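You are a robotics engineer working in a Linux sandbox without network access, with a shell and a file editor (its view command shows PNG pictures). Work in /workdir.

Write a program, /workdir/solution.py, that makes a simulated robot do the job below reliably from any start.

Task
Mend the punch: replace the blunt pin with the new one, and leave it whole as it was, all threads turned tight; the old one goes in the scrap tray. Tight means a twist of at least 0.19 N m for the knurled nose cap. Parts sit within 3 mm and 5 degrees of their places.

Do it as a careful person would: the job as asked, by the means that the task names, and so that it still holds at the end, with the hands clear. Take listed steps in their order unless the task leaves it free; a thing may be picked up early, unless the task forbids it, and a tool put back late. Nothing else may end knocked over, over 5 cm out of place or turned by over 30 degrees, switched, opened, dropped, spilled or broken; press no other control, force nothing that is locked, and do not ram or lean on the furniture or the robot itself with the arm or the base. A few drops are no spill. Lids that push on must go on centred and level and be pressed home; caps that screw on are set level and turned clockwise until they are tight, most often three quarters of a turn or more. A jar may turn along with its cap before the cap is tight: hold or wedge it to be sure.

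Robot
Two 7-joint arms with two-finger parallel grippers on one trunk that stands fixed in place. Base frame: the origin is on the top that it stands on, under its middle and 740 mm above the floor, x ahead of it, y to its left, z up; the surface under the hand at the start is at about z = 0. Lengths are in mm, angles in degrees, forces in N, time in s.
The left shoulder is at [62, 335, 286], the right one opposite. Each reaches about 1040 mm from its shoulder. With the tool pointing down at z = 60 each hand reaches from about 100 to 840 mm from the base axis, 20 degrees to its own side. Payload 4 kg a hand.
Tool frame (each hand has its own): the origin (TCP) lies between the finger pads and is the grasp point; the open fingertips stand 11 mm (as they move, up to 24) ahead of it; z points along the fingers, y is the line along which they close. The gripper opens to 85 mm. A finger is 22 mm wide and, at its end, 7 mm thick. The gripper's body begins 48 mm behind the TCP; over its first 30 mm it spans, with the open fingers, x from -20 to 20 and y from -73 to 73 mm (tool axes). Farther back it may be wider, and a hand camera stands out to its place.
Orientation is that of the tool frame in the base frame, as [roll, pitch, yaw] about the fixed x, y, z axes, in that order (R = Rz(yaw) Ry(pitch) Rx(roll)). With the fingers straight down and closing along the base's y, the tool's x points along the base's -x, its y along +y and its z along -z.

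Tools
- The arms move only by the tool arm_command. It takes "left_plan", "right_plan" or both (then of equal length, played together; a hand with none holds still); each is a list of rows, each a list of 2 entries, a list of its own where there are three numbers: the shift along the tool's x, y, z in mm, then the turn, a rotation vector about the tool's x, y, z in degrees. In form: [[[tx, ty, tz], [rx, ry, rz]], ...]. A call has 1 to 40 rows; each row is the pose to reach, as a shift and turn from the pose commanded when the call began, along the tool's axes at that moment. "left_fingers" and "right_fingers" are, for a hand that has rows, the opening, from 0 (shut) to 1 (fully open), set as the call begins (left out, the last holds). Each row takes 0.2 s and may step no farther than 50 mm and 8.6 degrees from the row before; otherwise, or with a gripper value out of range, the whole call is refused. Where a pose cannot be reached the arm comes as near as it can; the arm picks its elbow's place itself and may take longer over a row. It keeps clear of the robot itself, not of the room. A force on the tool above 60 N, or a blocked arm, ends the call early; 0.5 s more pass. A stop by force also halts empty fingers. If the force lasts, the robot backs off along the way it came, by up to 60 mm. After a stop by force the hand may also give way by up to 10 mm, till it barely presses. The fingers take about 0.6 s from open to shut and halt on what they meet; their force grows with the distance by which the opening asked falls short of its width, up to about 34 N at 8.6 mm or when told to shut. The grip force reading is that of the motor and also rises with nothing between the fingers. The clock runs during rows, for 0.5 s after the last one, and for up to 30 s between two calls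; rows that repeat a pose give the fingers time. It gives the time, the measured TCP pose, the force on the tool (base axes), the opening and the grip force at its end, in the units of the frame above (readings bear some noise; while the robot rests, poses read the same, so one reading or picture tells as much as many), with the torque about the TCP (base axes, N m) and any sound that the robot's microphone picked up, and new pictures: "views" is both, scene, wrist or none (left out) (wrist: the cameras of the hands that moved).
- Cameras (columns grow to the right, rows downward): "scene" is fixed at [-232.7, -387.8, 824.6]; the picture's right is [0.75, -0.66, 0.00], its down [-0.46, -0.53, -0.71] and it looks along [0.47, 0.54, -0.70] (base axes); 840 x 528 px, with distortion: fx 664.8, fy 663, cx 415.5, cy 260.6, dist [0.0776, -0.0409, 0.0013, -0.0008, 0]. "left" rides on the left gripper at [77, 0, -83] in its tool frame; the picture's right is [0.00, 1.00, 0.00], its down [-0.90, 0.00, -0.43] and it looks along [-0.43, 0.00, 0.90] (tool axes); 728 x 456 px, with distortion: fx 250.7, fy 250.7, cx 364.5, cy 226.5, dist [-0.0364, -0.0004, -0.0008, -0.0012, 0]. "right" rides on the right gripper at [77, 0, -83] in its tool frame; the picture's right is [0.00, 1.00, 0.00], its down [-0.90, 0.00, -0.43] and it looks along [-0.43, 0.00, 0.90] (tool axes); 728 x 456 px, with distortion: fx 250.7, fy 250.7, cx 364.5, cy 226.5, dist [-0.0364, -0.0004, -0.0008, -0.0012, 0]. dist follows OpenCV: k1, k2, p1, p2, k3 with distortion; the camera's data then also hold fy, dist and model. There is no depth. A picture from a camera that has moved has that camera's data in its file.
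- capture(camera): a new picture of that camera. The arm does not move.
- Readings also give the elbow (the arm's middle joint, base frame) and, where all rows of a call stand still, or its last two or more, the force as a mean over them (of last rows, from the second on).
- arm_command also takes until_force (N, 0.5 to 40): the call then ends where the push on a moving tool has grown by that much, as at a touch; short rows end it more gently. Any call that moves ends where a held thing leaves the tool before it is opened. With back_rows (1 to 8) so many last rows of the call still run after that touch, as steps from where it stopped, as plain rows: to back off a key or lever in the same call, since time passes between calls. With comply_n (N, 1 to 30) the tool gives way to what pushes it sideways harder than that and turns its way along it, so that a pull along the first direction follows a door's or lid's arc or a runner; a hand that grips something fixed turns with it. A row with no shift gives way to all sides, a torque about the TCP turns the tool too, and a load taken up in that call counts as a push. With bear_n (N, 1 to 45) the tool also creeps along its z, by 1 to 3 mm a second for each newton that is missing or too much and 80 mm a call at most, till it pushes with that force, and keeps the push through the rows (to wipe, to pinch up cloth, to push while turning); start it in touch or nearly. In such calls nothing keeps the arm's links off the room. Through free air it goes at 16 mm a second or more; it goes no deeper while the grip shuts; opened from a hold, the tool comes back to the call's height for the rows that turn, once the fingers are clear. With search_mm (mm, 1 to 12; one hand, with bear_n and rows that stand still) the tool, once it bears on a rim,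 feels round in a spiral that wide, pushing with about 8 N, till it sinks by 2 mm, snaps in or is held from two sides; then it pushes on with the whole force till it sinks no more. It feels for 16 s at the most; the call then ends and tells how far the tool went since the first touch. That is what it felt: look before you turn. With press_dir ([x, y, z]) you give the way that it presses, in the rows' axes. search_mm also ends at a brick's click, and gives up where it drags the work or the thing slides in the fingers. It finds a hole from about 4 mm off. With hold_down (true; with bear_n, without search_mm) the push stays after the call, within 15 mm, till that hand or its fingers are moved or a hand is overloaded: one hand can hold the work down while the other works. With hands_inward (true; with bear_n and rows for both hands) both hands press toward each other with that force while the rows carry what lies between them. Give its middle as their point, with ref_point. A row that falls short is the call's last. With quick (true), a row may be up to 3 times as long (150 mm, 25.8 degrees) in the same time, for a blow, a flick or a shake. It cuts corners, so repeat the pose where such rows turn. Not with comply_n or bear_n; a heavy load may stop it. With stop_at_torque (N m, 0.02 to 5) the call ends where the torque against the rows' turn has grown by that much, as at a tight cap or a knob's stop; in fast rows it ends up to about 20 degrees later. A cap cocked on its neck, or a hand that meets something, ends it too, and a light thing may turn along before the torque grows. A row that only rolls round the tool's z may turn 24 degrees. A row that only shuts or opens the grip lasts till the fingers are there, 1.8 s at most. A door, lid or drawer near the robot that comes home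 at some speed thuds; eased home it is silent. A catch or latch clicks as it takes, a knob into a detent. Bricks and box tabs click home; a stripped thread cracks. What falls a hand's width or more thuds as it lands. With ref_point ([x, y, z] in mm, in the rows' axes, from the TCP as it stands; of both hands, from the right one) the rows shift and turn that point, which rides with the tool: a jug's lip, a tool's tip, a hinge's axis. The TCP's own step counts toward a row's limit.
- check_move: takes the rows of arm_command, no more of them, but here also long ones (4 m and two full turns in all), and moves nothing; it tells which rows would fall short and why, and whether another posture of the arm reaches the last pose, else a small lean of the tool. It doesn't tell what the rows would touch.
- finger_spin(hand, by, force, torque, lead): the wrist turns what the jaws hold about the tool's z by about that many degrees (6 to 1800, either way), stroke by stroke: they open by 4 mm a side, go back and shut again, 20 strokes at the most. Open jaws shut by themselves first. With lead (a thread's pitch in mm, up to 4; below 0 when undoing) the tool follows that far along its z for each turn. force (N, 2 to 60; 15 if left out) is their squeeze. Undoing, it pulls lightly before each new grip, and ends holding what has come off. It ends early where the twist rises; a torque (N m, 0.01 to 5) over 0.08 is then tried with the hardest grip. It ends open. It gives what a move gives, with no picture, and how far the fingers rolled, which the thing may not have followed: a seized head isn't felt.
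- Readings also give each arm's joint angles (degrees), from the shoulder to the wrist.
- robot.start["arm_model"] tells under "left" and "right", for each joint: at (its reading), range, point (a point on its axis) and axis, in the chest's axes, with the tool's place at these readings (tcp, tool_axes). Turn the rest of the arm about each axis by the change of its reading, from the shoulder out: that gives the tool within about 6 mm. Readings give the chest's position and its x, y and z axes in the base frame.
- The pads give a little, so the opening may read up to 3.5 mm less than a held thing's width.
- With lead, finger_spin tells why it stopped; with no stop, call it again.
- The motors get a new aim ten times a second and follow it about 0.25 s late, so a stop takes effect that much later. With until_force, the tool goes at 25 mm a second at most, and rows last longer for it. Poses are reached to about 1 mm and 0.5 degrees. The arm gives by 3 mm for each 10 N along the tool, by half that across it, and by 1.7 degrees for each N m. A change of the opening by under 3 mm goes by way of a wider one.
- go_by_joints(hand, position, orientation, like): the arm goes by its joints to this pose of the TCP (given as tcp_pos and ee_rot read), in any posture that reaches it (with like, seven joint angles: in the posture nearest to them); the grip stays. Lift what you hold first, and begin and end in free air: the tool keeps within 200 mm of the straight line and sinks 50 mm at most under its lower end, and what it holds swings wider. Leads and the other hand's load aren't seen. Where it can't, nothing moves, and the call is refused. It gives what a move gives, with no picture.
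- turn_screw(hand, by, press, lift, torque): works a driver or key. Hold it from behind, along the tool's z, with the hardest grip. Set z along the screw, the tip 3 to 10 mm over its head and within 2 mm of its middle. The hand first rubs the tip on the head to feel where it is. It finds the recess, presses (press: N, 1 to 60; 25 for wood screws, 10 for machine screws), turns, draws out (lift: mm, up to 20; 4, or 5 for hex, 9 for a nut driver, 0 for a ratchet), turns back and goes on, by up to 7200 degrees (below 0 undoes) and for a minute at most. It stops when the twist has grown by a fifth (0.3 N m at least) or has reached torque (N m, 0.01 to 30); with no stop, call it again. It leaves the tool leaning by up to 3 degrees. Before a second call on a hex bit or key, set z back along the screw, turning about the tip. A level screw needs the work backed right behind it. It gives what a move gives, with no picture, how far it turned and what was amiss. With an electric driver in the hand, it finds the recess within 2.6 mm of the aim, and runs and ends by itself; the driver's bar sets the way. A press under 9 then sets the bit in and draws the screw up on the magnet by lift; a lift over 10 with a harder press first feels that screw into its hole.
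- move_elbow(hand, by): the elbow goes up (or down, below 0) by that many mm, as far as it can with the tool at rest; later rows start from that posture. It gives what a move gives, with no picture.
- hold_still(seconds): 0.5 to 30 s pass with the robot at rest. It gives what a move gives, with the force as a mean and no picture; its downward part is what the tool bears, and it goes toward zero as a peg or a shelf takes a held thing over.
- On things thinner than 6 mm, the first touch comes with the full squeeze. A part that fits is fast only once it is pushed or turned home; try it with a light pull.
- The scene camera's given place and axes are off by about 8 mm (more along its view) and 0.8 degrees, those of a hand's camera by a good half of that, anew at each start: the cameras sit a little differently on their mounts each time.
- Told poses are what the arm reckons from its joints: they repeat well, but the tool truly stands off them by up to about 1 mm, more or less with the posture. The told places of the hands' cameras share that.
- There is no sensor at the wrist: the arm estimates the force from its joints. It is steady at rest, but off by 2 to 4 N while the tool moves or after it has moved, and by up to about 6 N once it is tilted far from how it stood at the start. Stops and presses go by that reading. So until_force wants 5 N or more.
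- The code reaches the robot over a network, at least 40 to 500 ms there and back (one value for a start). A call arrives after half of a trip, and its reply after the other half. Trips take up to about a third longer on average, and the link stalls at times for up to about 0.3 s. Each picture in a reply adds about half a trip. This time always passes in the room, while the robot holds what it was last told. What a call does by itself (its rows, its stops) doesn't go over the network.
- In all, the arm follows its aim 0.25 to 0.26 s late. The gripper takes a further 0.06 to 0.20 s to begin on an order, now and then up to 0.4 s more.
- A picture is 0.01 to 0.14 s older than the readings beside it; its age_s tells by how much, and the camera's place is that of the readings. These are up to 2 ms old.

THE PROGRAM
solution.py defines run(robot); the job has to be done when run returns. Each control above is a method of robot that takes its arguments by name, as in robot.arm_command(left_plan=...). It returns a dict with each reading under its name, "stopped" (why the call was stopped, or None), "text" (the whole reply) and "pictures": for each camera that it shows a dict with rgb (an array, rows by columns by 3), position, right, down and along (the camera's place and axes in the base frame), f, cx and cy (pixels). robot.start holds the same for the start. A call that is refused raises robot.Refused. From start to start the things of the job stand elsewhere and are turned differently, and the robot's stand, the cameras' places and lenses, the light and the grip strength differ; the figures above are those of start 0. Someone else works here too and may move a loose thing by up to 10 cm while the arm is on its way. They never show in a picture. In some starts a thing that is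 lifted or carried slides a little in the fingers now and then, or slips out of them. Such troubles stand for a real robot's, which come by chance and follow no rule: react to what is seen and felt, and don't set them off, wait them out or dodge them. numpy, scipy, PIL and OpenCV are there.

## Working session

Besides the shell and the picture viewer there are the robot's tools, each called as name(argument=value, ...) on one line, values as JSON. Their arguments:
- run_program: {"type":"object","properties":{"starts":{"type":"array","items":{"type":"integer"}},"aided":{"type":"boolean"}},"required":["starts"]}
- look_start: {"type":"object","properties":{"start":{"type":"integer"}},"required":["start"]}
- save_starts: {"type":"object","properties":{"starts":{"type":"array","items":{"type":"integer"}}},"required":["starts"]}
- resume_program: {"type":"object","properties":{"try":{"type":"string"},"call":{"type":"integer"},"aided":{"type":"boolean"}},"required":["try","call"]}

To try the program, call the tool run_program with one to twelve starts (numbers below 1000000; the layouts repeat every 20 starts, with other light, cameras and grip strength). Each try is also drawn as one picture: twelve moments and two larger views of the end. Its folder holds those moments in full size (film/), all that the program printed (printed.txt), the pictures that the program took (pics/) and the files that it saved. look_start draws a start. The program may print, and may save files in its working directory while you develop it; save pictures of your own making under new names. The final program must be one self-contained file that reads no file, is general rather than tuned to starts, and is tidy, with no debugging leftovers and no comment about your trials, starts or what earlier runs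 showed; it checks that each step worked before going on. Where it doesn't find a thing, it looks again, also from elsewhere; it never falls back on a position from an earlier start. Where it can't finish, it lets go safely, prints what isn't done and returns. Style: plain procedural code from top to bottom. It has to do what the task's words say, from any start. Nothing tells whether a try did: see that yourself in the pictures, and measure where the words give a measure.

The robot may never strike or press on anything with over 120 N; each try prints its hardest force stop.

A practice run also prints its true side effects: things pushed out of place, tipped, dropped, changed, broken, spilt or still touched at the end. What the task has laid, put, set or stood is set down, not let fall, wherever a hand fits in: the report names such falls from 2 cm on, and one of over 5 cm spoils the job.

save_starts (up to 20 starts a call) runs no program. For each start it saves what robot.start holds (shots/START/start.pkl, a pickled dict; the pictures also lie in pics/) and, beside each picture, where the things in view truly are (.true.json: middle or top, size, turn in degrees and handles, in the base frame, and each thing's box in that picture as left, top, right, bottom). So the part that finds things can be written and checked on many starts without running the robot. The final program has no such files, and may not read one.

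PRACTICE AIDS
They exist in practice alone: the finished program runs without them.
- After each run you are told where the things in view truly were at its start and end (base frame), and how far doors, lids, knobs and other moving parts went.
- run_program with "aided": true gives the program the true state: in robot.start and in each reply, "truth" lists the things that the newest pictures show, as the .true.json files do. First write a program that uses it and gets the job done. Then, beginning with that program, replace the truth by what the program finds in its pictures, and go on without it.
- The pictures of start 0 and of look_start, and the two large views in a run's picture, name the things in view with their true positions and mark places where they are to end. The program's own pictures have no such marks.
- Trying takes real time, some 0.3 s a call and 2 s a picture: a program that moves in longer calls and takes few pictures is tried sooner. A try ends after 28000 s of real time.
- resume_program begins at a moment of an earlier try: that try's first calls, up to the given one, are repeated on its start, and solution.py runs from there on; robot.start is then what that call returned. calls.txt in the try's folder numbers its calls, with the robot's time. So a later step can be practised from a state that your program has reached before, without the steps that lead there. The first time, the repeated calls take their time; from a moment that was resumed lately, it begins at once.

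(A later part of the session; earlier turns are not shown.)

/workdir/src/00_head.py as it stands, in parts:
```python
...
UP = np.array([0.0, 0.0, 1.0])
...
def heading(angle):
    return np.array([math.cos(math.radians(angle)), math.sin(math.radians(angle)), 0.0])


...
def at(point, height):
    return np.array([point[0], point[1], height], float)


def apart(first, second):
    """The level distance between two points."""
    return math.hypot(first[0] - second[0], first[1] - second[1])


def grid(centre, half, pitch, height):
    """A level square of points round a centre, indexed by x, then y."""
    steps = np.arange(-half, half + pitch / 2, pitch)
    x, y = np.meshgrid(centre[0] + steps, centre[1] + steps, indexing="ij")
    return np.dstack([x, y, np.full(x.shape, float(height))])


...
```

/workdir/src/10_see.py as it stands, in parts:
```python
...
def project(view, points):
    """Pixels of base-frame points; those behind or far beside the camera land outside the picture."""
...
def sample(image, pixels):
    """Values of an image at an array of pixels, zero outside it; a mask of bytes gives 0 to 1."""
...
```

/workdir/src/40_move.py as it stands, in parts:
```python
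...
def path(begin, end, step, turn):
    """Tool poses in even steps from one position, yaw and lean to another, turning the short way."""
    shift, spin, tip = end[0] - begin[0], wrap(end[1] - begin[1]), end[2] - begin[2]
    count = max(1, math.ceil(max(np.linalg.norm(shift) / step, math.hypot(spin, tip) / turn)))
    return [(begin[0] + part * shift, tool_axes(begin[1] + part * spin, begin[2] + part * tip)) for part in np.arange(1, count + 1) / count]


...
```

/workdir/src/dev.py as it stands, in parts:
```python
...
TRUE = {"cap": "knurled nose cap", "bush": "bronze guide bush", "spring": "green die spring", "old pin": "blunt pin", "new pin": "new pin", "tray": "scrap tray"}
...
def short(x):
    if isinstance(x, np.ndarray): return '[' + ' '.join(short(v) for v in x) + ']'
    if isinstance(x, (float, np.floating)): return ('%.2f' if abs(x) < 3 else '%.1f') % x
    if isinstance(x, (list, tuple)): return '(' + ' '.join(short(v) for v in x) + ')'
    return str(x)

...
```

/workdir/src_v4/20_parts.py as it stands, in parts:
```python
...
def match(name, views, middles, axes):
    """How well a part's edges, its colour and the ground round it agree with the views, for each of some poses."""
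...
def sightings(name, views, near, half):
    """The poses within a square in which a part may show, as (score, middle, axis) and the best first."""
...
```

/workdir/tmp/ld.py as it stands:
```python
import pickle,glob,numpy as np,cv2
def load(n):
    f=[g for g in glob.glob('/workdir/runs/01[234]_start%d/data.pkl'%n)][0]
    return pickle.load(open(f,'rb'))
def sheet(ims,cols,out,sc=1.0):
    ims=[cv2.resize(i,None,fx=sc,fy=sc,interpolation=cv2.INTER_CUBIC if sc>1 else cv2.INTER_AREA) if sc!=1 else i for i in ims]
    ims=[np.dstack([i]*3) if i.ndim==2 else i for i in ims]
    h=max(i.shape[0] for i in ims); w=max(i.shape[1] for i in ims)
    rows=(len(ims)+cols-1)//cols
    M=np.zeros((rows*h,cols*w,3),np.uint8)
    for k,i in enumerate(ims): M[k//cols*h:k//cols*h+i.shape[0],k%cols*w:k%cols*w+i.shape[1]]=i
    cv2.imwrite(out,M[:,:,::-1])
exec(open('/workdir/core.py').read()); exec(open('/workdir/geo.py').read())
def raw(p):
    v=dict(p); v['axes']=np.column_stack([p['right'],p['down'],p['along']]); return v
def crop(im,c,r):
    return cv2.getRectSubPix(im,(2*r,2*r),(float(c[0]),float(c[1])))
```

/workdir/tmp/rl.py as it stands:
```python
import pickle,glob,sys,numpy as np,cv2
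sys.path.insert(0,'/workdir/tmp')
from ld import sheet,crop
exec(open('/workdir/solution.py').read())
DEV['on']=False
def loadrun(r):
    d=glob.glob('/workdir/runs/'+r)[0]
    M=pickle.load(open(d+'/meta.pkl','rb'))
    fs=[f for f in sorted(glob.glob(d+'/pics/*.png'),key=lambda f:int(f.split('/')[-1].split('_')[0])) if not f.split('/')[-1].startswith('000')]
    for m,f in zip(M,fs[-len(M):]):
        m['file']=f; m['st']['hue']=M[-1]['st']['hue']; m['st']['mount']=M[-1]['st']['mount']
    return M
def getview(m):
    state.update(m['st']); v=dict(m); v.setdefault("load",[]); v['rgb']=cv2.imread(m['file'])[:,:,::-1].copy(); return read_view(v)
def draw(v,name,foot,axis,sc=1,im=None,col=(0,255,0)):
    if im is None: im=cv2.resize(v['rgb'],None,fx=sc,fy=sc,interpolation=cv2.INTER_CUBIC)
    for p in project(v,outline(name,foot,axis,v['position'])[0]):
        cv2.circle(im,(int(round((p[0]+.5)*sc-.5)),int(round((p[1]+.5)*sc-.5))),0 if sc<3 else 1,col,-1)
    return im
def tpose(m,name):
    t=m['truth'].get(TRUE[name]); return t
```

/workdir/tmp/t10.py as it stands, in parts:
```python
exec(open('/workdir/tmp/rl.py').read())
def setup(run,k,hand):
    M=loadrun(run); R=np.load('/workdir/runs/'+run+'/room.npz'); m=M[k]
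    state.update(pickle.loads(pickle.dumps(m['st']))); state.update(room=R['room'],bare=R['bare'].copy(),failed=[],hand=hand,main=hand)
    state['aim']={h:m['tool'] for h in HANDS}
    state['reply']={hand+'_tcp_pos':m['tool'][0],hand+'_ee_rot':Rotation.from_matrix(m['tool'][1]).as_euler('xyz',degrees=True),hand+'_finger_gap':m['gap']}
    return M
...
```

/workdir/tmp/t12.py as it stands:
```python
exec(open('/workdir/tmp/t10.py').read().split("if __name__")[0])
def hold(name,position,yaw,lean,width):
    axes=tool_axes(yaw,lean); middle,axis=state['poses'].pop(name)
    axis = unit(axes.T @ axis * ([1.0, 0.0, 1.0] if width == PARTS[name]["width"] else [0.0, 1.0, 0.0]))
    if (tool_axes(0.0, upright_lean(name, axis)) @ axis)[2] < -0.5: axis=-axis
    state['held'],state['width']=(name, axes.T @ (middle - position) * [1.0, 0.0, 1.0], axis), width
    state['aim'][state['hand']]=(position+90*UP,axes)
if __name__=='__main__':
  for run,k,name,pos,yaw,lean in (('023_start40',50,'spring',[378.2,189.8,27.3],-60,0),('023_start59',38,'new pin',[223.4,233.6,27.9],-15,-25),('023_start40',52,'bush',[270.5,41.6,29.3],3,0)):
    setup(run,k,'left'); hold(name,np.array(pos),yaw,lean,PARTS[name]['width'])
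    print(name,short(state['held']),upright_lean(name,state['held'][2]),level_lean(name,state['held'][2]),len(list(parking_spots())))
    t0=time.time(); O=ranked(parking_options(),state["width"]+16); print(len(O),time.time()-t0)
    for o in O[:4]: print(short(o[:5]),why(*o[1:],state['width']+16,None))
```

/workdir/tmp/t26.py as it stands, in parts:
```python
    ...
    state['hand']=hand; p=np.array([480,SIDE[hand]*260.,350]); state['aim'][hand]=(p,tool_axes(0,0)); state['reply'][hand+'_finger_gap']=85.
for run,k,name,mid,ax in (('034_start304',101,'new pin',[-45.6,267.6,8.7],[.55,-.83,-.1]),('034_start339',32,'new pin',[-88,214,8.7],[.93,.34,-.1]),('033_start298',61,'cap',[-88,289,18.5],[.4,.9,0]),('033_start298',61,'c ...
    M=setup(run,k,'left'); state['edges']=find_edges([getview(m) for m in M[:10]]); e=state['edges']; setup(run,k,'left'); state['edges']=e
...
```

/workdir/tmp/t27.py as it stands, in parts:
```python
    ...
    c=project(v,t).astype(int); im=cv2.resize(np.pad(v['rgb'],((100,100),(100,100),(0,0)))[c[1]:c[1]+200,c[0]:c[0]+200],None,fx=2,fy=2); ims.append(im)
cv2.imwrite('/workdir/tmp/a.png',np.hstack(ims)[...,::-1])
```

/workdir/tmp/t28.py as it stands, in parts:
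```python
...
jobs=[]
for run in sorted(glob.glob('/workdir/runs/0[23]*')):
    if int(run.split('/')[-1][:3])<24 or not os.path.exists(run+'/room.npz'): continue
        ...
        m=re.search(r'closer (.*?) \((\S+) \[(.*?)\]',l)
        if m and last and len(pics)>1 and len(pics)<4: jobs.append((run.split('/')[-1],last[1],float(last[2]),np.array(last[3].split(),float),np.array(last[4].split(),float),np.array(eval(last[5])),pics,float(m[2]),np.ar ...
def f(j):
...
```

```bash
cd /workdir && cat > tmp/t29.py <<'EOF'
# crops of every picture that shows a loose spring from near, with its true pose
exec(open('/workdir/tmp/rl.py').read())
import os
out=[]
for run in sorted(glob.glob('/workdir/runs/0[23]*')):
    if not os.path.exists(run+'/meta.pkl'): continue
    try: M=loadrun(run.split('/')[-1])
    except Exception: continue
    for i,m in enumerate(M):
        t=m['truth'].get(TRUE['spring'])
        if not t or t['centre'][2]>30 or (m['st'].get('held') or [0])[0]=='spring': continue
        if apart(t['centre'],m['told'][0])>230: continue
        out.append((run.split('/')[-1],i,t['tilt'],t['centre'],t.get('yaw')))
pickle.dump(out,open('/workdir/tmp/springs.pkl','wb'))
print(len(out),sum(45<o[2]<135 for o in out),len({(o[0],tuple(o[3])) for o in out if 45<o[2]<135}))
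L=[o for o in out if o[0]=='034_start351' and 45<o[2]<135]
M=loadrun('034_start351'); tiles=[]
S=[o for o in out if o[0]=='034_start371' and not 45<o[2]<135][:8]; M2=loadrun('034_start371')
for MM,o in [(M,o) for o in L[:32]]+[(M2,o) for o in S]:
    v=getview(MM[o[1]]); c=project(v,np.array(o[3],float)).round().astype(int)
    im=np.pad(v['rgb'],((60,60),(60,60),(0,0)))[max(c[1]+35,0):c[1]+85,max(c[0]+35,0):c[0]+85]
    if im.shape[:2]!=(50,50): continue
    im=cv2.resize(im,None,fx=3,fy=3,interpolation=cv2.INTER_CUBIC); cv2.putText(im,'%d t%d'%(o[1],o[2]),(2,12),0,.4,(255,0,0)); tiles.append(im)
while len(tiles)%8: tiles.append(tiles[0]*0)
cv2.imwrite('/workdir/tmp/a.png',np.vstack([np.hstack(tiles[i:i+8]) for i in range(0,len(tiles),8)])[...,::-1])
EOF
python tmp/t29.py
```

```text
1129 352 43
```

View /workdir/tmp/a.png

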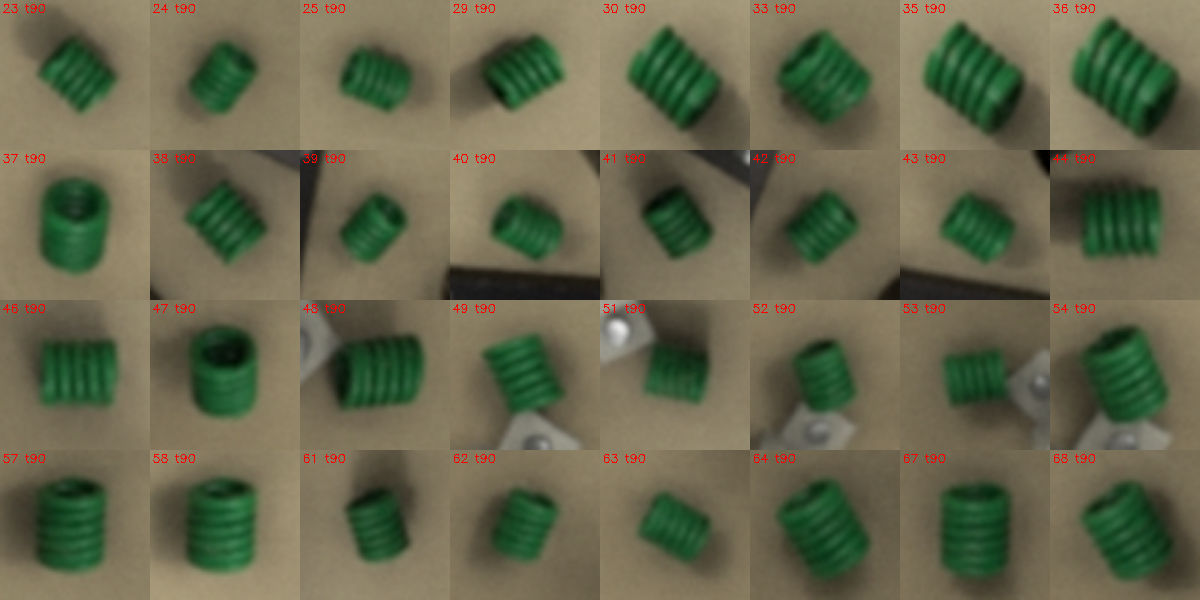

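```bash
cd /workdir && grep -A14 "sighting spring (1.07" runs/024_start63/log.txt | grep -v "  mv" | cut -c1-200; cat > tmp/t30.py <<'EOF'
exec(open('/workdir/tmp/t12.py').read().split("if __name__=='__main__':\n  for")[0])
run='034_start351'; M=loadrun(run)
for idx,t in (((23,24,25),(559,-204)),((51,52,53),(305,1)),((61,62,63),(443,8))):
    V=[getview(M[i]) for i in idx]; setup(run,idx[-1],'right')
    g=grid(t,4,.5,10.5).reshape(-1,3)
    print(idx,'standing',match('spring',V,g+[0,0,.5],UP).max().round(2),[ (a,match('spring',V,g,heading(a)).max().round(2).item()) for a in range(0,180,15)])
    best=max(((match('spring',V,g,heading(a)).max(),a) for a in range(0,180,3)))
    p=g[match('spring',V,g,heading(best[1])).argmax()]; ps=g[match('spring',V,g+[0,0,.5],UP).argmax()]
    print('   per view lying',[match('spring',[v],p,heading(best[1])).round(2) for v in V],'standing',[match('spring',[v],ps,UP).round(2) for v in V])
    print('   ',short(sightings('spring',V,at(t,0),60.)[:3]))
EOF
python tmp/t30.py
```

```text
267/12 sighting spring (1.07 [373.8 -98.2 11.0] [0.00 0.00 1.00]) TRUE [374.0, -99.0, 11.0] tilt 180 yaw 141.0
267/12 route ([387.7 -83.9 178.0] 45.7 0.00) hort: row 10, 11, 12, 13, 14 (row 10: joint 6, 7 at its end (1 is at the shoulder); shor
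267/12 route ([382.0 -80.0 178.0] 65.7 0.00) hort: row 10, 11, 12, 13, 14 (row 10: joint 6, 7 at its end (1 is at the shoulder); shor
267/12 route ([387.7 -83.9 215.0] 45.7 0.00) hort: row 10, 11, 12, 13, 14 (row 10: joint 6, 7 at its end (1 is at the shoulder); shor
267/12 route ([382.0 -80.0 215.0] 65.7 0.00) hort: row 10, 11, 12, 13, 14 (row 10: joint 6, 7 at its end (1 is at the shoulder); shor
267/12 route ([387.7 -83.9 270.0] 45.7 0.00) hort: row 10, 11, 12, 13, 14 (row 10: joint 6, 7 at its end (1 is at the shoulder); shor
267/12 route ([382.0 -80.0 270.0] 65.7 0.00) hort: row 10, 11, 12, 13, 14 (row 10: joint 6, 7 at its end (1 is at the shoulder); shor
267/12 route ([391.8 -89.6 270.0] 25.7 0.00) hort: row 10, 11, 12, 13 (row 10: joint 6, 7 at its end (1 is at the shoulder); short by
267/12 route ([387.7 -83.9 340.0] 45.7 0.00) hort: row 10, 11, 12, 13, 14 (row 10: joint 6, 7 at its end (1 is at the shoulder); shor
267/12 route ([382.0 -80.0 340.0] 65.7 0.00) hort: row 10, 11, 12, 13, 14 (row 10: joint 6, 7 at its end (1 is at the shoulder); shor
267/12 route ([391.8 -89.6 340.0] 25.7 0.00) hort: row 10, 11, 12, 13 (row 10: joint 6, 7 at its end (1 is at the shoulder); short by
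278/12 approach left 63.4 [387.7 -83.9 178.0] 45.7 0.00
(23, 24, 25) standing 0.64 [(0, 0.38999998569488525), (15, 0.27000001072883606), (30, 0.38999998569488525), (45, 0.4699999988079071), (60, 0.5899999737739563), (75, 0.5899999737739563), (90, 0.44999998807907104), (105, 0.3400000035762787), (120, 0.33000001311302185), (135, 0.4399999976158142), (150, 0.6600000262260437), (165, 0.7099999785423279)]
   per view lying [array([0.8], dtype=float32), array([0.76], dtype=float32), array([0.67], dtype=float32)] standing [array([0.62], dtype=float32), array([0.74], dtype=float32), array([0.58], dtype=float32)]
    ((0.74 [558.7 -202.9 10.5] [-0.94 0.35 0.00]) (0.73 [558.0 -202.6 11.1] [0.16 0.17 0.97]))
(51, 52, 53) standing 0.84 [(0, 0.28999999165534973), (15, 0.2800000011920929), (30, 0.44999998807907104), (45, 0.5899999737739563), (60, 0.5899999737739563), (75, 0.47999998927116394), (90, 0.3100000023841858), (105, 0.3100000023841858), (120, 0.4399999976158142), (135, 0.6600000262260437), (150, 0.6499999761581421), (165, 0.44999998807907104)]
   per view lying [array([0.74], dtype=float32), array([0.72], dtype=float32), array([0.82], dtype=float32)] standing [array([0.81], dtype=float32), array([1.03], dtype=float32), array([0.7], dtype=float32)]
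    ((0.84 [305.0 2.22 11.0] [0.00 0.00 1.00]) (0.84 [305.1 2.18 11.0] [0.00 0.00 1.00]))
(61, 62, 63) standing 0.81 [(0, 0.7300000190734863), (15, 0.5899999737739563), (30, 0.3199999928474426), (45, 0.36000001430511475), (60, 0.41999998688697815), (75, 0.4300000071525574), (90, 0.6600000262260437), (105, 0.5600000023841858), (120, 0.38999998569488525), (135, 0.3100000023841858), (150, 0.36000001430511475), (165, 0.5799999833106995)]
   per view lying [array([0.71], dtype=float32), array([0.69], dtype=float32), array([0.79], dtype=float32)] standing [array([0.96], dtype=float32), array([0.86], dtype=float32), array([0.62], dtype=float32)]
    ((0.81 [444.0 8.8 11.0] [0.00 0.00 1.00]) (0.81 [444.1 8.8 11.0] [0.00 0.00 1.00]))
```

```bash
cd /workdir && grep -A60 "sighting spring (1.07" runs/024_start63/log.txt | grep "pic\|closer" | cut -c1-200; for r in 024_start63 033_start292 034_start351 030_start215; do python - <<EOF
import pickle,glob
d='/workdir/runs/$r'; M=pickle.load(open(d+'/meta.pkl','rb')); fs=sorted(glob.glob(d+'/pics/*.png')); print(len(M),len([f for f in fs if '/000' not in f]), [f.split('/')[-1] for f in fs][-5:])
EOF
done
```

```text
282/13   pic 24
290/13   pic 25
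296/13   pic 26
296/13   closer spring (0.91 [373.7 -98.7 11.0] [0.00 0.00 1.00]) TRUE [374.0, -99.0, 11.0] tilt 180 yaw 141.0
315/13   pic 27 old pin believed [279.2 -307.5 116.3] TRUE [278.0, -308.0, 115.0] tilt 62 yaw -15.0
327/14   pic 28
332/14   pic 29
45 45 ['301_left.png', '304_left.png', '312_left.png', '318_left.png', '352_left.png']
55 55 ['360_right.png', '371_right.png', '379_right.png', '382_right.png', '386_right.png']
105 105 ['704_right.png', '713_left.png', '723_right.png', '728_right.png', '733_right.png']
44 44 ['301_right.png', '307_right.png', '318_right.png', '324_right.png', '364_right.png']
```

```bash
cd /workdir && sed -i 's/np.array(eval(last\[5\])),pics,/np.array(eval(last[5])),list(pics),/' tmp/t28.py && python tmp/t28.py
```

```text
31 49
T (-1 0.00 0.74 034_start351 spring [507.0 66.0 10.0] True)
T (0.61 0.00 0.90 034_start339 new pin [-84.0 214.0 9.0] True)
T (0.70 0.72 0.83 028_start83 spring [346.0 -19.0 10.0] True)
T (0.73 0.73 0.76 034_start351 spring [490.0 -166.0 11.0] True)
T (0.75 0.89 0.88 033_start292 new pin [116.0 14.0 9.0] True)
T (0.75 0.00 1.12 034_start304 new pin [-45.0 267.0 10.0] True)
T (0.78 0.78 0.88 028_start83 new pin [242.0 66.0 9.0] True)
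T (0.82 0.82 0.82 028_start85 new pin [223.0 313.0 9.0] True)
T (0.84 0.84 1.11 034_start299 new pin [304.0 -222.0 9.0] True)
T (0.84 0.84 0.92 034_start351 spring [308.0 1.00 14.0] True)
T (0.84 0.84 0.92 031_start222 new pin [257.0 208.0 40.0] True)
T (0.89 0.46 0.78 034_start304 new pin [149.0 95.0 40.0] True)
T (0.91 0.91 1.07 024_start63 spring [374.0 -98.0 11.0] True)
T (0.94 0.94 0.94 030_start215 spring [381.0 -55.0 11.0] True)
T (1.05 1.06 1.13 033_start299 old pin [254.0 -153.0 9.0] True)
T (1.06 1.06 1.14 034_start305 bush [444.0 232.0 11.0] True)
F (0.59 0.59 0.52 034_start339 new pin [226.0 -235.0 9.0] False)
F (0.54 0.54 0.68 030_start219 new pin [284.0 -312.0 9.0] False)
F (0.53 0.91 0.51 034_start351 old pin [638.0 -75.0 9.0] True)
F (0.53 0.54 0.64 034_start339 new pin [284.0 -357.0 9.0] False)
F (0.50 0.94 0.65 034_start297 old pin [280.0 -233.0 9.0] True)
F (0.48 0.00 0.51 028_start87 bush [265.0 -162.0 26.0] False)
F (0.46 0.47 0.60 034_start339 new pin [286.0 -351.0 9.0] False)
F (0.45 0.32 0.74 028_start83 cap [242.0 -14.0 35.0] False)
F (0.44 0.42 0.59 028_start83 cap [254.0 -121.0 30.0] False)
F (0.44 0.44 0.53 034_start304 new pin [241.0 -185.0 9.0] False)
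F (0.43 0.53 0.64 034_start339 new pin [218.0 -219.0 12.0] False)
F (0.43 0.43 0.54 028_start86 cap [223.0 24.0 30.0] False)
F (0.43 0.43 0.52 034_start304 new pin [246.0 -185.0 9.0] False)
F (0.41 0.20 0.65 033_start298 cap [203.0 81.0 32.0] False)
F (0.41 0.41 0.77 034_start339 new pin [316.0 167.0 22.0] False)
F (0.41 0.40 0.53 034_start339 new pin [226.0 -381.0 12.0] False)
```

```bash
cd /workdir && cat > tmp/t31.py <<'EOF'
# data set: triples of high views of a loose spring or bush, with the true pose
exec(open('/workdir/tmp/rl.py').read())
import os
D=[]
for run in sorted(glob.glob('/workdir/runs/0[23]*')):
    if not os.path.exists(run+'/meta.pkl'): continue
    r=run.split('/')[-1]
    try: M=loadrun(r)
    except Exception: continue
    if len(M)!=len([f for f in glob.glob(run+'/pics/*.png') if '/000' not in f]): continue
    for name in('spring','bush'):
        G={}
        for i,m in enumerate(M):
            t=m['truth'].get(TRUE[name])
            if not t or t['centre'][2]>13 or m['st'].get('held') or m['told'][0][2]<250 or abs(m['tool'][1][2,2])<0.99: continue
            if apart(t['centre'],m['told'][0])>240: continue
            G.setdefault((tuple(t['centre']),t['tilt'],m['hand']),[]).append(i)
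        for (c,tilt,h),idx in G.items():
            T=[idx[k:k+3] for k in range(len(idx)-2) if idx[k+2]==idx[k]+2][::3][:3]
            for tr in T:
                V=[getview(M[i]) for i in tr]
                if not all(sample(v['free'],project(v,np.array(c,float)))>.5 for v in V): continue
                keep=[]
                for v in V:
                    u=np.round(project(v,np.array(c,float))).astype(int); x0,y0=max(u[0]-50,0),max(u[1]-50,0)
                    w={k:(np.ascontiguousarray(v[k][y0:u[1]+50,x0:u[0]+50]) if isinstance(v[k],np.ndarray) and v[k].shape[:2]==(456,728) else v[k]) for k in('edges','free','green','bronze','rgb','position','axes','f','fy','cx','cy','dist')}
                    w['cx']-=x0; w['cy']-=y0; keep.append(w)
                D.append(dict(run=r,name=name,c=np.array(c,float),lying=45<tilt<135,V=keep,idx=tr))
pickle.dump(D,open('/workdir/tmp/rings.pkl','wb'))
for n in('spring','bush'): print(n,sum(d['lying'] for d in D if d['name']==n),sum(not d['lying'] for d in D if d['name']==n))
EOF
time python tmp/t31.py
```

```text
spring 39 50
bush 12 68
real	1m10.740s
user	1m1.381s
sys	0m8.671s
```

```bash
cd /workdir && ls && cat tmp/dev.json && wc -l src/*.py && cat src/00_head.py src/10_see.py
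```

```text
build.py
consts.py
core.py
geo.py
lib0.py
lib1.py
parts.py
pics
runs
see.py
shots
solution.py
src
src_v1
src_v2
src_v3
src_v4
start0
tmp
{}
  119 src/00_head.py
  230 src/10_see.py
  139 src/20_parts.py
  149 src/30_room.py
  198 src/40_move.py
  201 src/50_look.py
  494 src/60_job.py
  102 src/dev.py
 1632 total
"""Mend the marking punch: strip it, scrap the blunt pin, and build it up again round the new pin.

Lengths are in mm and angles in degrees, in the base frame unless said otherwise. A hand's
orientation is a yaw (the side that its camera is on) and a lean (the fingers tip toward that side).
"""
import functools
import itertools
import math

import cv2
import numpy as np
from scipy import ndimage, optimize
from scipy.spatial.transform import Rotation

HANDS = ("left", "right")
SIDE = {"left": 1.0, "right": -1.0}
SHOULDER = {"left": np.array([62.0, 335.0, 286.0]), "right": np.array([62.0, -335.0, 286.0])}
UP = np.array([0.0, 0.0, 1.0])
CAMERA = np.array([77.0, 0.0, -83.0])
UPPER_ARM, FOREARM, WRIST_LENGTH, ELBOW_SAG = 421.0, 314.0, 310.0, 45.0
CIRCLE = np.array([(math.cos(angle), math.sin(angle)) for angle in np.radians(np.arange(0.0, 360.0, 5.0))])

MAP_CENTRE, MAP_HALF, MAP_PITCH = (440.0, 0.0), 560.0, 4.0
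MAP_LEVELS = (0, 15, 30, 45, 65, 85, 110, 140, 170, 200, 235, 270, 300)

THREAD_PITCH, THREAD_LENGTH, STROKE = 1.5, 6.0, 160.0
TIGHT_TWIST = 0.3
SAFE_HEIGHT = 92.0
YAWS = np.arange(-180.0, 180.0, 15.0)
LEANS = (0.0, -15.0, 15.0, -25.0, 25.0, -35.0, 35.0, 45.0, 55.0)

# Each part is a solid of revolution. Its pose is its middle and the axis from its foot to its top.
#   profile, rims: (distance from the foot, radius) of its outline and of its visible circles
#   lying, droop: the height of its middle and its slope when it lies
#   grips, bite: how far from its middle it may be gripped, the best first, and how far the fingertips pass that place
#   width, opening: the finger gap on it and round it
#   seat: the height of its middle when it is set on the punch
PIN = dict(rims=[(19, 10.5), (23, 10.5)], radius=10.5, lying=8.7, droop=5.5, bite=16.0, width=12.0, opening=28.0, seat=97.0)
PIN_TAIL = [(0, 6), (19, 6), (19.01, 10.5), (23, 10.5), (23.01, 6)]
PARTS = {
    "old pin": dict(PIN, profile=PIN_TAIL + [(74, 6), (79, 3.5)], length=79.0, grips=(22.0, 6.0, -3.0, -33.0), colour="dark"),
    "new pin": dict(PIN, profile=PIN_TAIL + [(68, 6), (80, 0.8)], length=80.0, grips=(8.0, -3.0, 18.0), colour="steel"),
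    "spring": dict(profile=[(0, 9.8), (22, 9.8)], rims=[(0, 6.5), (0, 9.5), (7.3, 9.5), (14.7, 9.5), (22, 9.5), (22, 6.5)], length=22.0, radius=10.5,
                   lying=10.5, droop=0.0, grips=(0.0,), bite=7.0, width=21.0, opening=37.0, seat=91.0, colour="green"),
    "bush": dict(profile=[(0, 11), (16, 11)], rims=[(0, 7), (0, 11), (16, 11), (16, 7)], length=16.0, radius=11.0,
                 lying=11.0, droop=0.0, grips=(0.0,), bite=5.5, width=22.0, opening=38.0, seat=110.0, colour="bronze"),
    "cap": dict(profile=[(0, 18), (55, 18), (58, 16)], rims=[(0, 15), (0, 18), (58, 16), (58, 6.7)], length=58.0, radius=18.0,
                lying=18.5, droop=0.0, grips=(6.0, -7.0, 16.0), bite=15.0, width=36.0, opening=52.0, seat=100.0, colour="black"),
}

state = {}


class Stuck(Exception):
    """A step can't be done."""


class Blocked(Stuck):
    """There is no room for the hand round a part."""


class Dropped(Exception):
    """The held part has left the fingers."""


# ---------------------------------------------------------------- geometry

def heading(angle):
    return np.array([math.cos(math.radians(angle)), math.sin(math.radians(angle)), 0.0])


def bearing(vector):
    return math.degrees(math.atan2(vector[1], vector[0]))


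def wrap(angle):
    return (angle + 180.0) % 360.0 - 180.0


def unit(vectors):
    return vectors / np.maximum(np.linalg.norm(vectors, axis=-1, keepdims=True), 1e-9)


def at(point, height):
    return np.array([point[0], point[1], height], float)


def apart(first, second):
    """The level distance between two points."""
    return math.hypot(first[0] - second[0], first[1] - second[1])


def grid(centre, half, pitch, height):
    """A level square of points round a centre, indexed by x, then y."""
    steps = np.arange(-half, half + pitch / 2, pitch)
    x, y = np.meshgrid(centre[0] + steps, centre[1] + steps, indexing="ij")
    return np.dstack([x, y, np.full(x.shape, float(height))])


def along_part(name, middle, axis, count=2):
    """Evenly spaced points on a part's axis, from its foot to its top."""
    return middle + np.linspace(-0.5, 0.5, count)[:, None] * PARTS[name]["length"] * axis


def tool_axes(yaw, lean):
    sin, cos = math.sin(math.radians(lean)), math.cos(math.radians(lean))
    return np.column_stack([cos * heading(yaw) + sin * UP, heading(yaw - 90.0), sin * heading(yaw) - cos * UP])


def yaw_and_lean(axes):
    yaw = wrap(bearing(axes[:, 1]) + 90.0)
    return yaw, math.degrees(math.atan2(axes[:, 2] @ heading(yaw), -axes[2, 2]))


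def fingertip(gap):
    """How far the fingertips stand ahead of the TCP at a finger gap."""
    return 24.0 - 13.0 * (gap / 85.0) ** 3


# ---------------------------------------------------------------- pictures

def project(view, points):
    """Pixels of base-frame points; those behind or far beside the camera land outside the picture."""
    local = (points - view["position"].astype(points.dtype)) @ view["axes"].astype(points.dtype)
    depth = np.maximum(local[..., 2], 1e-3)
    x, y = local[..., 0] / depth, local[..., 1] / depth
    k1, k2, p1, p2 = map(float, view["dist"][:4])
    square = np.minimum(x * x + y * y, 4.5)
    radial = 1.0 + square * (k1 + k2 * square)
    x, y = np.clip(x, -3.0, 3.0), np.clip(y, -3.0, 3.0)
    column = x * radial + 2 * p1 * x * y + p2 * (square + 2 * x * x)
    row = y * radial + 2 * p2 * x * y + p1 * (square + 2 * y * y)
    pixels = np.stack([view["f"] * column + view["cx"], view["fy"] * row + view["cy"]], -1)
    return np.where(local[..., 2:] > 5.0, pixels, -1000.0)


def sample(image, pixels):
    """Values of an image at an array of pixels, zero outside it; a mask of bytes gives 0 to 1."""
    flat = pixels.reshape(-1, 2).astype(np.float32)
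    padded = np.zeros((-(-len(flat) // 1024) * 1024, 2), np.float32)
    padded[:len(flat)] = flat
    values = cv2.remap(image, padded.reshape(-1, 1024, 2), None, cv2.INTER_LINEAR)
    values = values.reshape((-1,) + image.shape[2:])[:len(flat)].reshape(pixels.shape[:-1] + image.shape[2:])
    return values / np.float32(255.0) if image.dtype == np.uint8 else values


def new_view(hand, picture, gap):
    """A hand camera's picture with its told pose and the tool's pose, opening and load at that moment."""
    view = {key: picture[key] for key in ("rgb", "f", "fy", "cx", "cy", "dist")}
    told = np.column_stack([picture["right"], picture["down"], picture["along"]])
    view.update(hand=hand, told=(np.array(picture["position"], float), told), tool=measured(hand), gap=gap, load=[held_points()] if state["held"] else [])
    return view


def mounted(view, error):
    """The view with its camera shifted and turned on its mount by six values."""
    position, axes = view["told"]
    return dict(view, position=position + axes @ error[:3], axes=axes @ Rotation.from_rotvec(error[3:6], degrees=True).as_matrix())


def tones(rgb, blur):
    """Red against green, green against blue, and brightness, all as logarithms."""
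    logs = np.log(cv2.GaussianBlur(rgb.astype(np.float32), (0, 0), blur) + 12.0)
    return np.dstack([logs[..., 0] - logs[..., 1], logs[..., 1] - logs[..., 2], logs.mean(2)])


def table_hue(views):
    """The commonest bright hue in front of the robot, as one camera sees it."""
    values = np.concatenate([sample(tones(view["rgb"], 1.5), project(mounted(view, np.zeros(6)), grid((330, 0), 250, 8, 0))).reshape(-1, 3) for view in views])
    hues = values[values[:, 2] > np.percentile(values[:, 2], 90) - 0.6, :2]
    hue = np.median(hues, 0)
    for _ in range(4):
        hue = hues[np.linalg.norm(hues - hue, axis=1) < 0.05].mean(0)
    return hue


def gripper_mask(view):
    """The pixels that the hand's own gripper and what it holds leave free."""
    half = view["gap"] / 2.0
    tip = fingertip(view["gap"])
    pad = [(x, y, z) for x in (-12.0, 12.0) for y, z in ((half - 0.5, tip + 1.5), (half + 9.0, tip + 1.5), (half - 0.5, tip - 40.0), (half + 17.0, tip - 30.0))]
    links = [(x, y, z) for x in (-20.0, 20.0) for y, z in ((half + 2.0, tip - 38.0), (half + 30.0, tip - 34.0), (8.0, -70.0), (75.0, -70.0))]
    body = [(x, y, -48.0) for x in (-40.0, 30.0) for y in (-38.0, 38.0)]
    free = np.full(view["rgb"].shape[:2], 255, np.uint8)
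    origin, axes = view["tool"]
    for points in [pad, links, body] + view["load"]:
        for side in (-1.0, 1.0):
            pixels = project(view, origin + (np.array(points) * [1.0, side, 1.0]) @ axes.T)
            cv2.fillConvexPoly(free, cv2.convexHull(np.round(pixels).astype(np.int32)), 0)
    return free


def oddness(tone):
    """How much each pixel differs from the ground around it, from 0 to 255."""
    scale = np.float32([150.0, 150.0, 50.0])
    ground = (cv2.medianBlur(np.clip(128.0 + tone * scale, 0, 255).astype(np.uint8), 51) - np.float32(128.0)) / scale
    return np.minimum(255.0 * np.linalg.norm((tone - ground) / np.float32([0.15, 0.15, 0.5]), axis=2), 255.0).astype(np.uint8)


def edge_field(tone):
    """Each pixel's edge direction as a doubled angle, scaled against the contrast around it."""
    weighted = tone * np.float32([2.0, 2.0, 1.0])
    across, along = (cv2.Sobel(weighted, cv2.CV_32F, *order, scale=0.125) for order in ((1, 0), (0, 1)))
    energy = (across ** 2 + along ** 2).sum(2)
    floor = 4.0 * np.percentile(energy, 25) + 0.012 ** 2
    scale = np.sqrt((energy + floor) * (cv2.GaussianBlur(energy, (0, 0), 2.5) + floor))
    return np.dstack([(across ** 2 - along ** 2).sum(2), 2.0 * (across * along).sum(2)]) / scale[..., None]


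def read_view(view):
    """The view with its corrected pose, colour masks and edges."""
    view = mounted(view, state["mount"].get(view["hand"], np.zeros(6)))
    free = gripper_mask(view)
    tone = tones(view["rgb"], 1.2)
    tone[..., :2] -= state["hue"][view["hand"]]
    like_table = (np.abs(tone[..., 0]) < 0.07) & (tone[..., 1] > -0.08) & (tone[..., 1] < 0.14) & (free > 0)
    tone[..., 2] -= np.percentile(tone[like_table, 2], 60) if like_table.any() else 5.0
    red, yellow, light = cv2.split(tone)
    masks = {"table": like_table & (light > -0.8),
             "blue": yellow < -0.4,
             "red": (red > 0.4) & (yellow < 0.25) & (light > -1.7),
             "black": (light < -1.05) & (yellow < 0.3),
             "yellow": (yellow > 0.25) & (red > -0.1) & (light > -1.7),
             "green": (red < -0.3) & (yellow > -0.15),
             "bronze": (yellow > 0.17) & (red > 0.0) & (light > -1.3)}
    masks["ground"], odd = masks["table"] | masks["yellow"], oddness(tone) & free
    view.update({name: mask * free for name, mask in masks.items()})
    view.update(steel=odd * ((yellow < 0.2) & (yellow > -0.5) & (np.abs(red) < 0.25) & (light > -1.2)), dark=odd * (masks["red"] | (light < -0.5) & (yellow < 0.3)))
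    view.update(free=free, edges=edge_field(tones(view["rgb"], 0.8)) * (free > 0)[..., None])
    return view


def share(views, name, points, spread=0):
    """For each point, the share of the views that see it in which it falls on a mask."""
    hits, seen = 0.0, 0.0
    for view in views:
        pixels = project(view, points)
        mask = cv2.dilate(view[name], np.ones((spread, spread))) if spread else view[name]
        hits, seen = hits + sample(mask & view["free"], pixels), seen + sample(view["free"], pixels)
    return hits / np.maximum(seen, min(2.0, len(views)))


# ---------------------------------------------------------------- the punch and the cameras' mounts

def find_punch(views):
    """Where a red tip stands over a black cap over a blue block, or None."""
    def layer(name, height, spread=0):
        return share(views, name, grid(MAP_CENTRE, MAP_HALF, MAP_PITCH, height), spread)
    blue = ndimage.uniform_filter(layer("blue", 30.0), 15)
    score = ndimage.gaussian_filter(blue * layer("black", 100.0) * layer("red", 129.0, 7), 1.0)
    best = np.unravel_index(score.argmax(), score.shape)
    return grid(MAP_CENTRE, MAP_HALF, MAP_PITCH, 0.0)[best] if score[best] > 0.15 else None


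def screw_places(centre, turn):
    return np.array([at(centre, 12.7) + i * 51.0 * heading(turn) + j * 36.0 * heading(turn + 90.0) for i in (-1, 1) for j in (-1, 1)])


def find_screws(views, centre, slack):
    """The plate's turn, and (view number, screw number, pixel) for each of its screws that shows."""
    plane = grid(centre, 95.0, 0.5, 12.7)
    ring = np.exp(-((np.hypot(*np.mgrid[-13:14, -13:14]) * 0.5 - 3.3) / 1.5) ** 2).astype(np.float32)
    matches = []
    for view in views:
        level = sample(cv2.cvtColor(view["rgb"], cv2.COLOR_RGB2GRAY).astype(np.float32), project(view, plane))
        matches.append(cv2.matchTemplate(np.pad(level, 13, mode="edge"), ring, cv2.TM_CCOEFF_NORMED))
    wide = [cv2.GaussianBlur(cv2.dilate(np.maximum(match, 0.0) ** 3, np.ones((slack, slack))), (0, 0), 2.0) for match in matches]

    def cells(turn):
        return np.round((screw_places(centre, turn) - plane[0, 0])[:, :2] / 0.5).astype(int)

    def votes(image, turn):
        return sum(image[i - 44:i + 45, j - 44:j + 45] for i, j in cells(turn))

    turn = max(np.arange(0.0, 180.0, 1.5), key=lambda angle: sum(votes(image, angle).max() for image in wide))
    sightings = []
    for number, (view, match, image) in enumerate(zip(views, matches, wide)):
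        shift = np.array(ndimage.maximum_position(votes(image, turn))) - 44
        for screw, corner in enumerate(cells(turn) + shift - slack):
            i, j = corner + ndimage.maximum_position(match[corner[0]:corner[0] + 2 * slack + 1, corner[1]:corner[1] + 2 * slack + 1])
            if match[i, j] > 0.62:
                middle = np.array(ndimage.center_of_mass(np.maximum(match[i - 3:i + 4, j - 3:j + 4] - match[i, j] + 0.2, 0.0))) - 3.0
                sightings.append((number, screw, project(view, plane[i, j] + 0.5 * at(middle, 0.0))))
    return turn, sightings


def fit_mount(views, centre):
    """The camera's error on its mount and the punch's axis and turn, from the plate's screws, or None."""
    error = np.zeros(6)
    for slack in (13, 7):
        turn, sightings = find_screws([mounted(view, error) for view in views], centre, slack)
        if len(sightings) < 12:
            return None

        def misfit(values):
            moved, places = [mounted(view, values) for view in views], screw_places(values[6:8], values[8])
            misses = [project(moved[number], places[screw]) - pixel for number, screw, pixel in sightings]
            return np.concatenate(misses + [values[:3] * 0.02, values[3:6] * 0.2])

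        fit = optimize.least_squares(misfit, np.r_[error, centre[:2], turn], loss="cauchy", f_scale=0.6, x_scale="jac")
        error, centre, turn = fit.x[:6], at(fit.x[6:8], 0.0), fit.x[8]
    return (error, centre, turn) if np.percentile(np.abs(fit.fun), 80) < 0.8 else None


# ---------------------------------------------------------------- the tray and the room

def find_tray(views, near, half):
    """The middle of the yellow tray and the direction of its long side, or None."""
    plane = grid(near, half + 102.0, 3.0, 0.0)
    yellow, other = 0.0, 0.0
    for view in views:
        foot, rim = project(view, plane), project(view, plane + 27.0 * UP)
        rest = view["free"] & ~view["black"] & ~view["yellow"]
        yellow += np.minimum(sample(view["yellow"], foot), sample(view["yellow"], rim))
        other += np.maximum(sample(rest, foot), sample(rest, rim))
    evidence, known = (yellow - other) / np.maximum(yellow + other, 1.0), np.minimum(yellow + other, 1.0)
    offsets = grid((0.0, 0.0), 102.0, 3.0, 0.0)
    best = (0.0, None, None)
    for turn in np.arange(0.0, 180.0, 3.0):
        outside = np.maximum(np.abs(offsets @ heading(turn)) - 65.0, np.abs(offsets @ heading(turn + 90.0)) - 50.0)
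        template = np.where(outside < 14.0, np.clip(-outside / 2.0, -1.0, 1.0), 0.0).astype(np.float32)
        weight = np.maximum(cv2.matchTemplate(known, np.abs(template), cv2.TM_CCORR), 0.3 * np.abs(template).sum())
        score = cv2.matchTemplate(evidence, template, cv2.TM_CCORR) / weight
        best = max(best, (score.max(), at(plane[34:, 34:][ndimage.maximum_position(score)], 0.0), turn), key=lambda entry: entry[0])
    note('tray', best)  # dev
    return best[1:] if best[0] > 0.5 else None


def find_edges(views):
    """How far the table reaches ahead, to the left and to the right; no less than the room that the arms take at rest."""
    cells = grid((1020.0, 0.0), 900.0, 10.0, 0.0)
    x, y, _ = cells[ndimage.binary_opening(share(views, "table", cells) > 0.4, iterations=2)].T
    return {"ahead": max(np.percentile(x, 99.5), 650.0), "left": max(np.percentile(y, 99.5), 425.0), "right": max(np.percentile(-y, 99.5), 425.0)}


def height_map(views):
    """For each cell of the table, the lowest height at which some view looks through to bare table."""
    masks = [cv2.erode(cv2.morphologyEx(view["table"], cv2.MORPH_CLOSE, np.ones((3, 3))), np.ones((3, 3))) for view in views]
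    heights = np.full(grid(MAP_CENTRE, MAP_HALF, MAP_PITCH, 0.0).shape[:2], 300.0)
    for height in MAP_LEVELS[:-1]:
        closed = heights == 300.0
        points = grid(MAP_CENTRE, MAP_HALF, MAP_PITCH, height)[closed]
        pixels = [project(view, points) for view in views]
        through = sum(sample(mask, place) for mask, place in zip(masks, pixels))
        seen = sum(sample(view["free"], place) for view, place in zip(views, pixels))
        heights[closed] = np.where(through > np.clip(0.4 * seen, 0.9, 2.5), height, 300.0)
    return ndimage.grey_closing(heights, 5)
```

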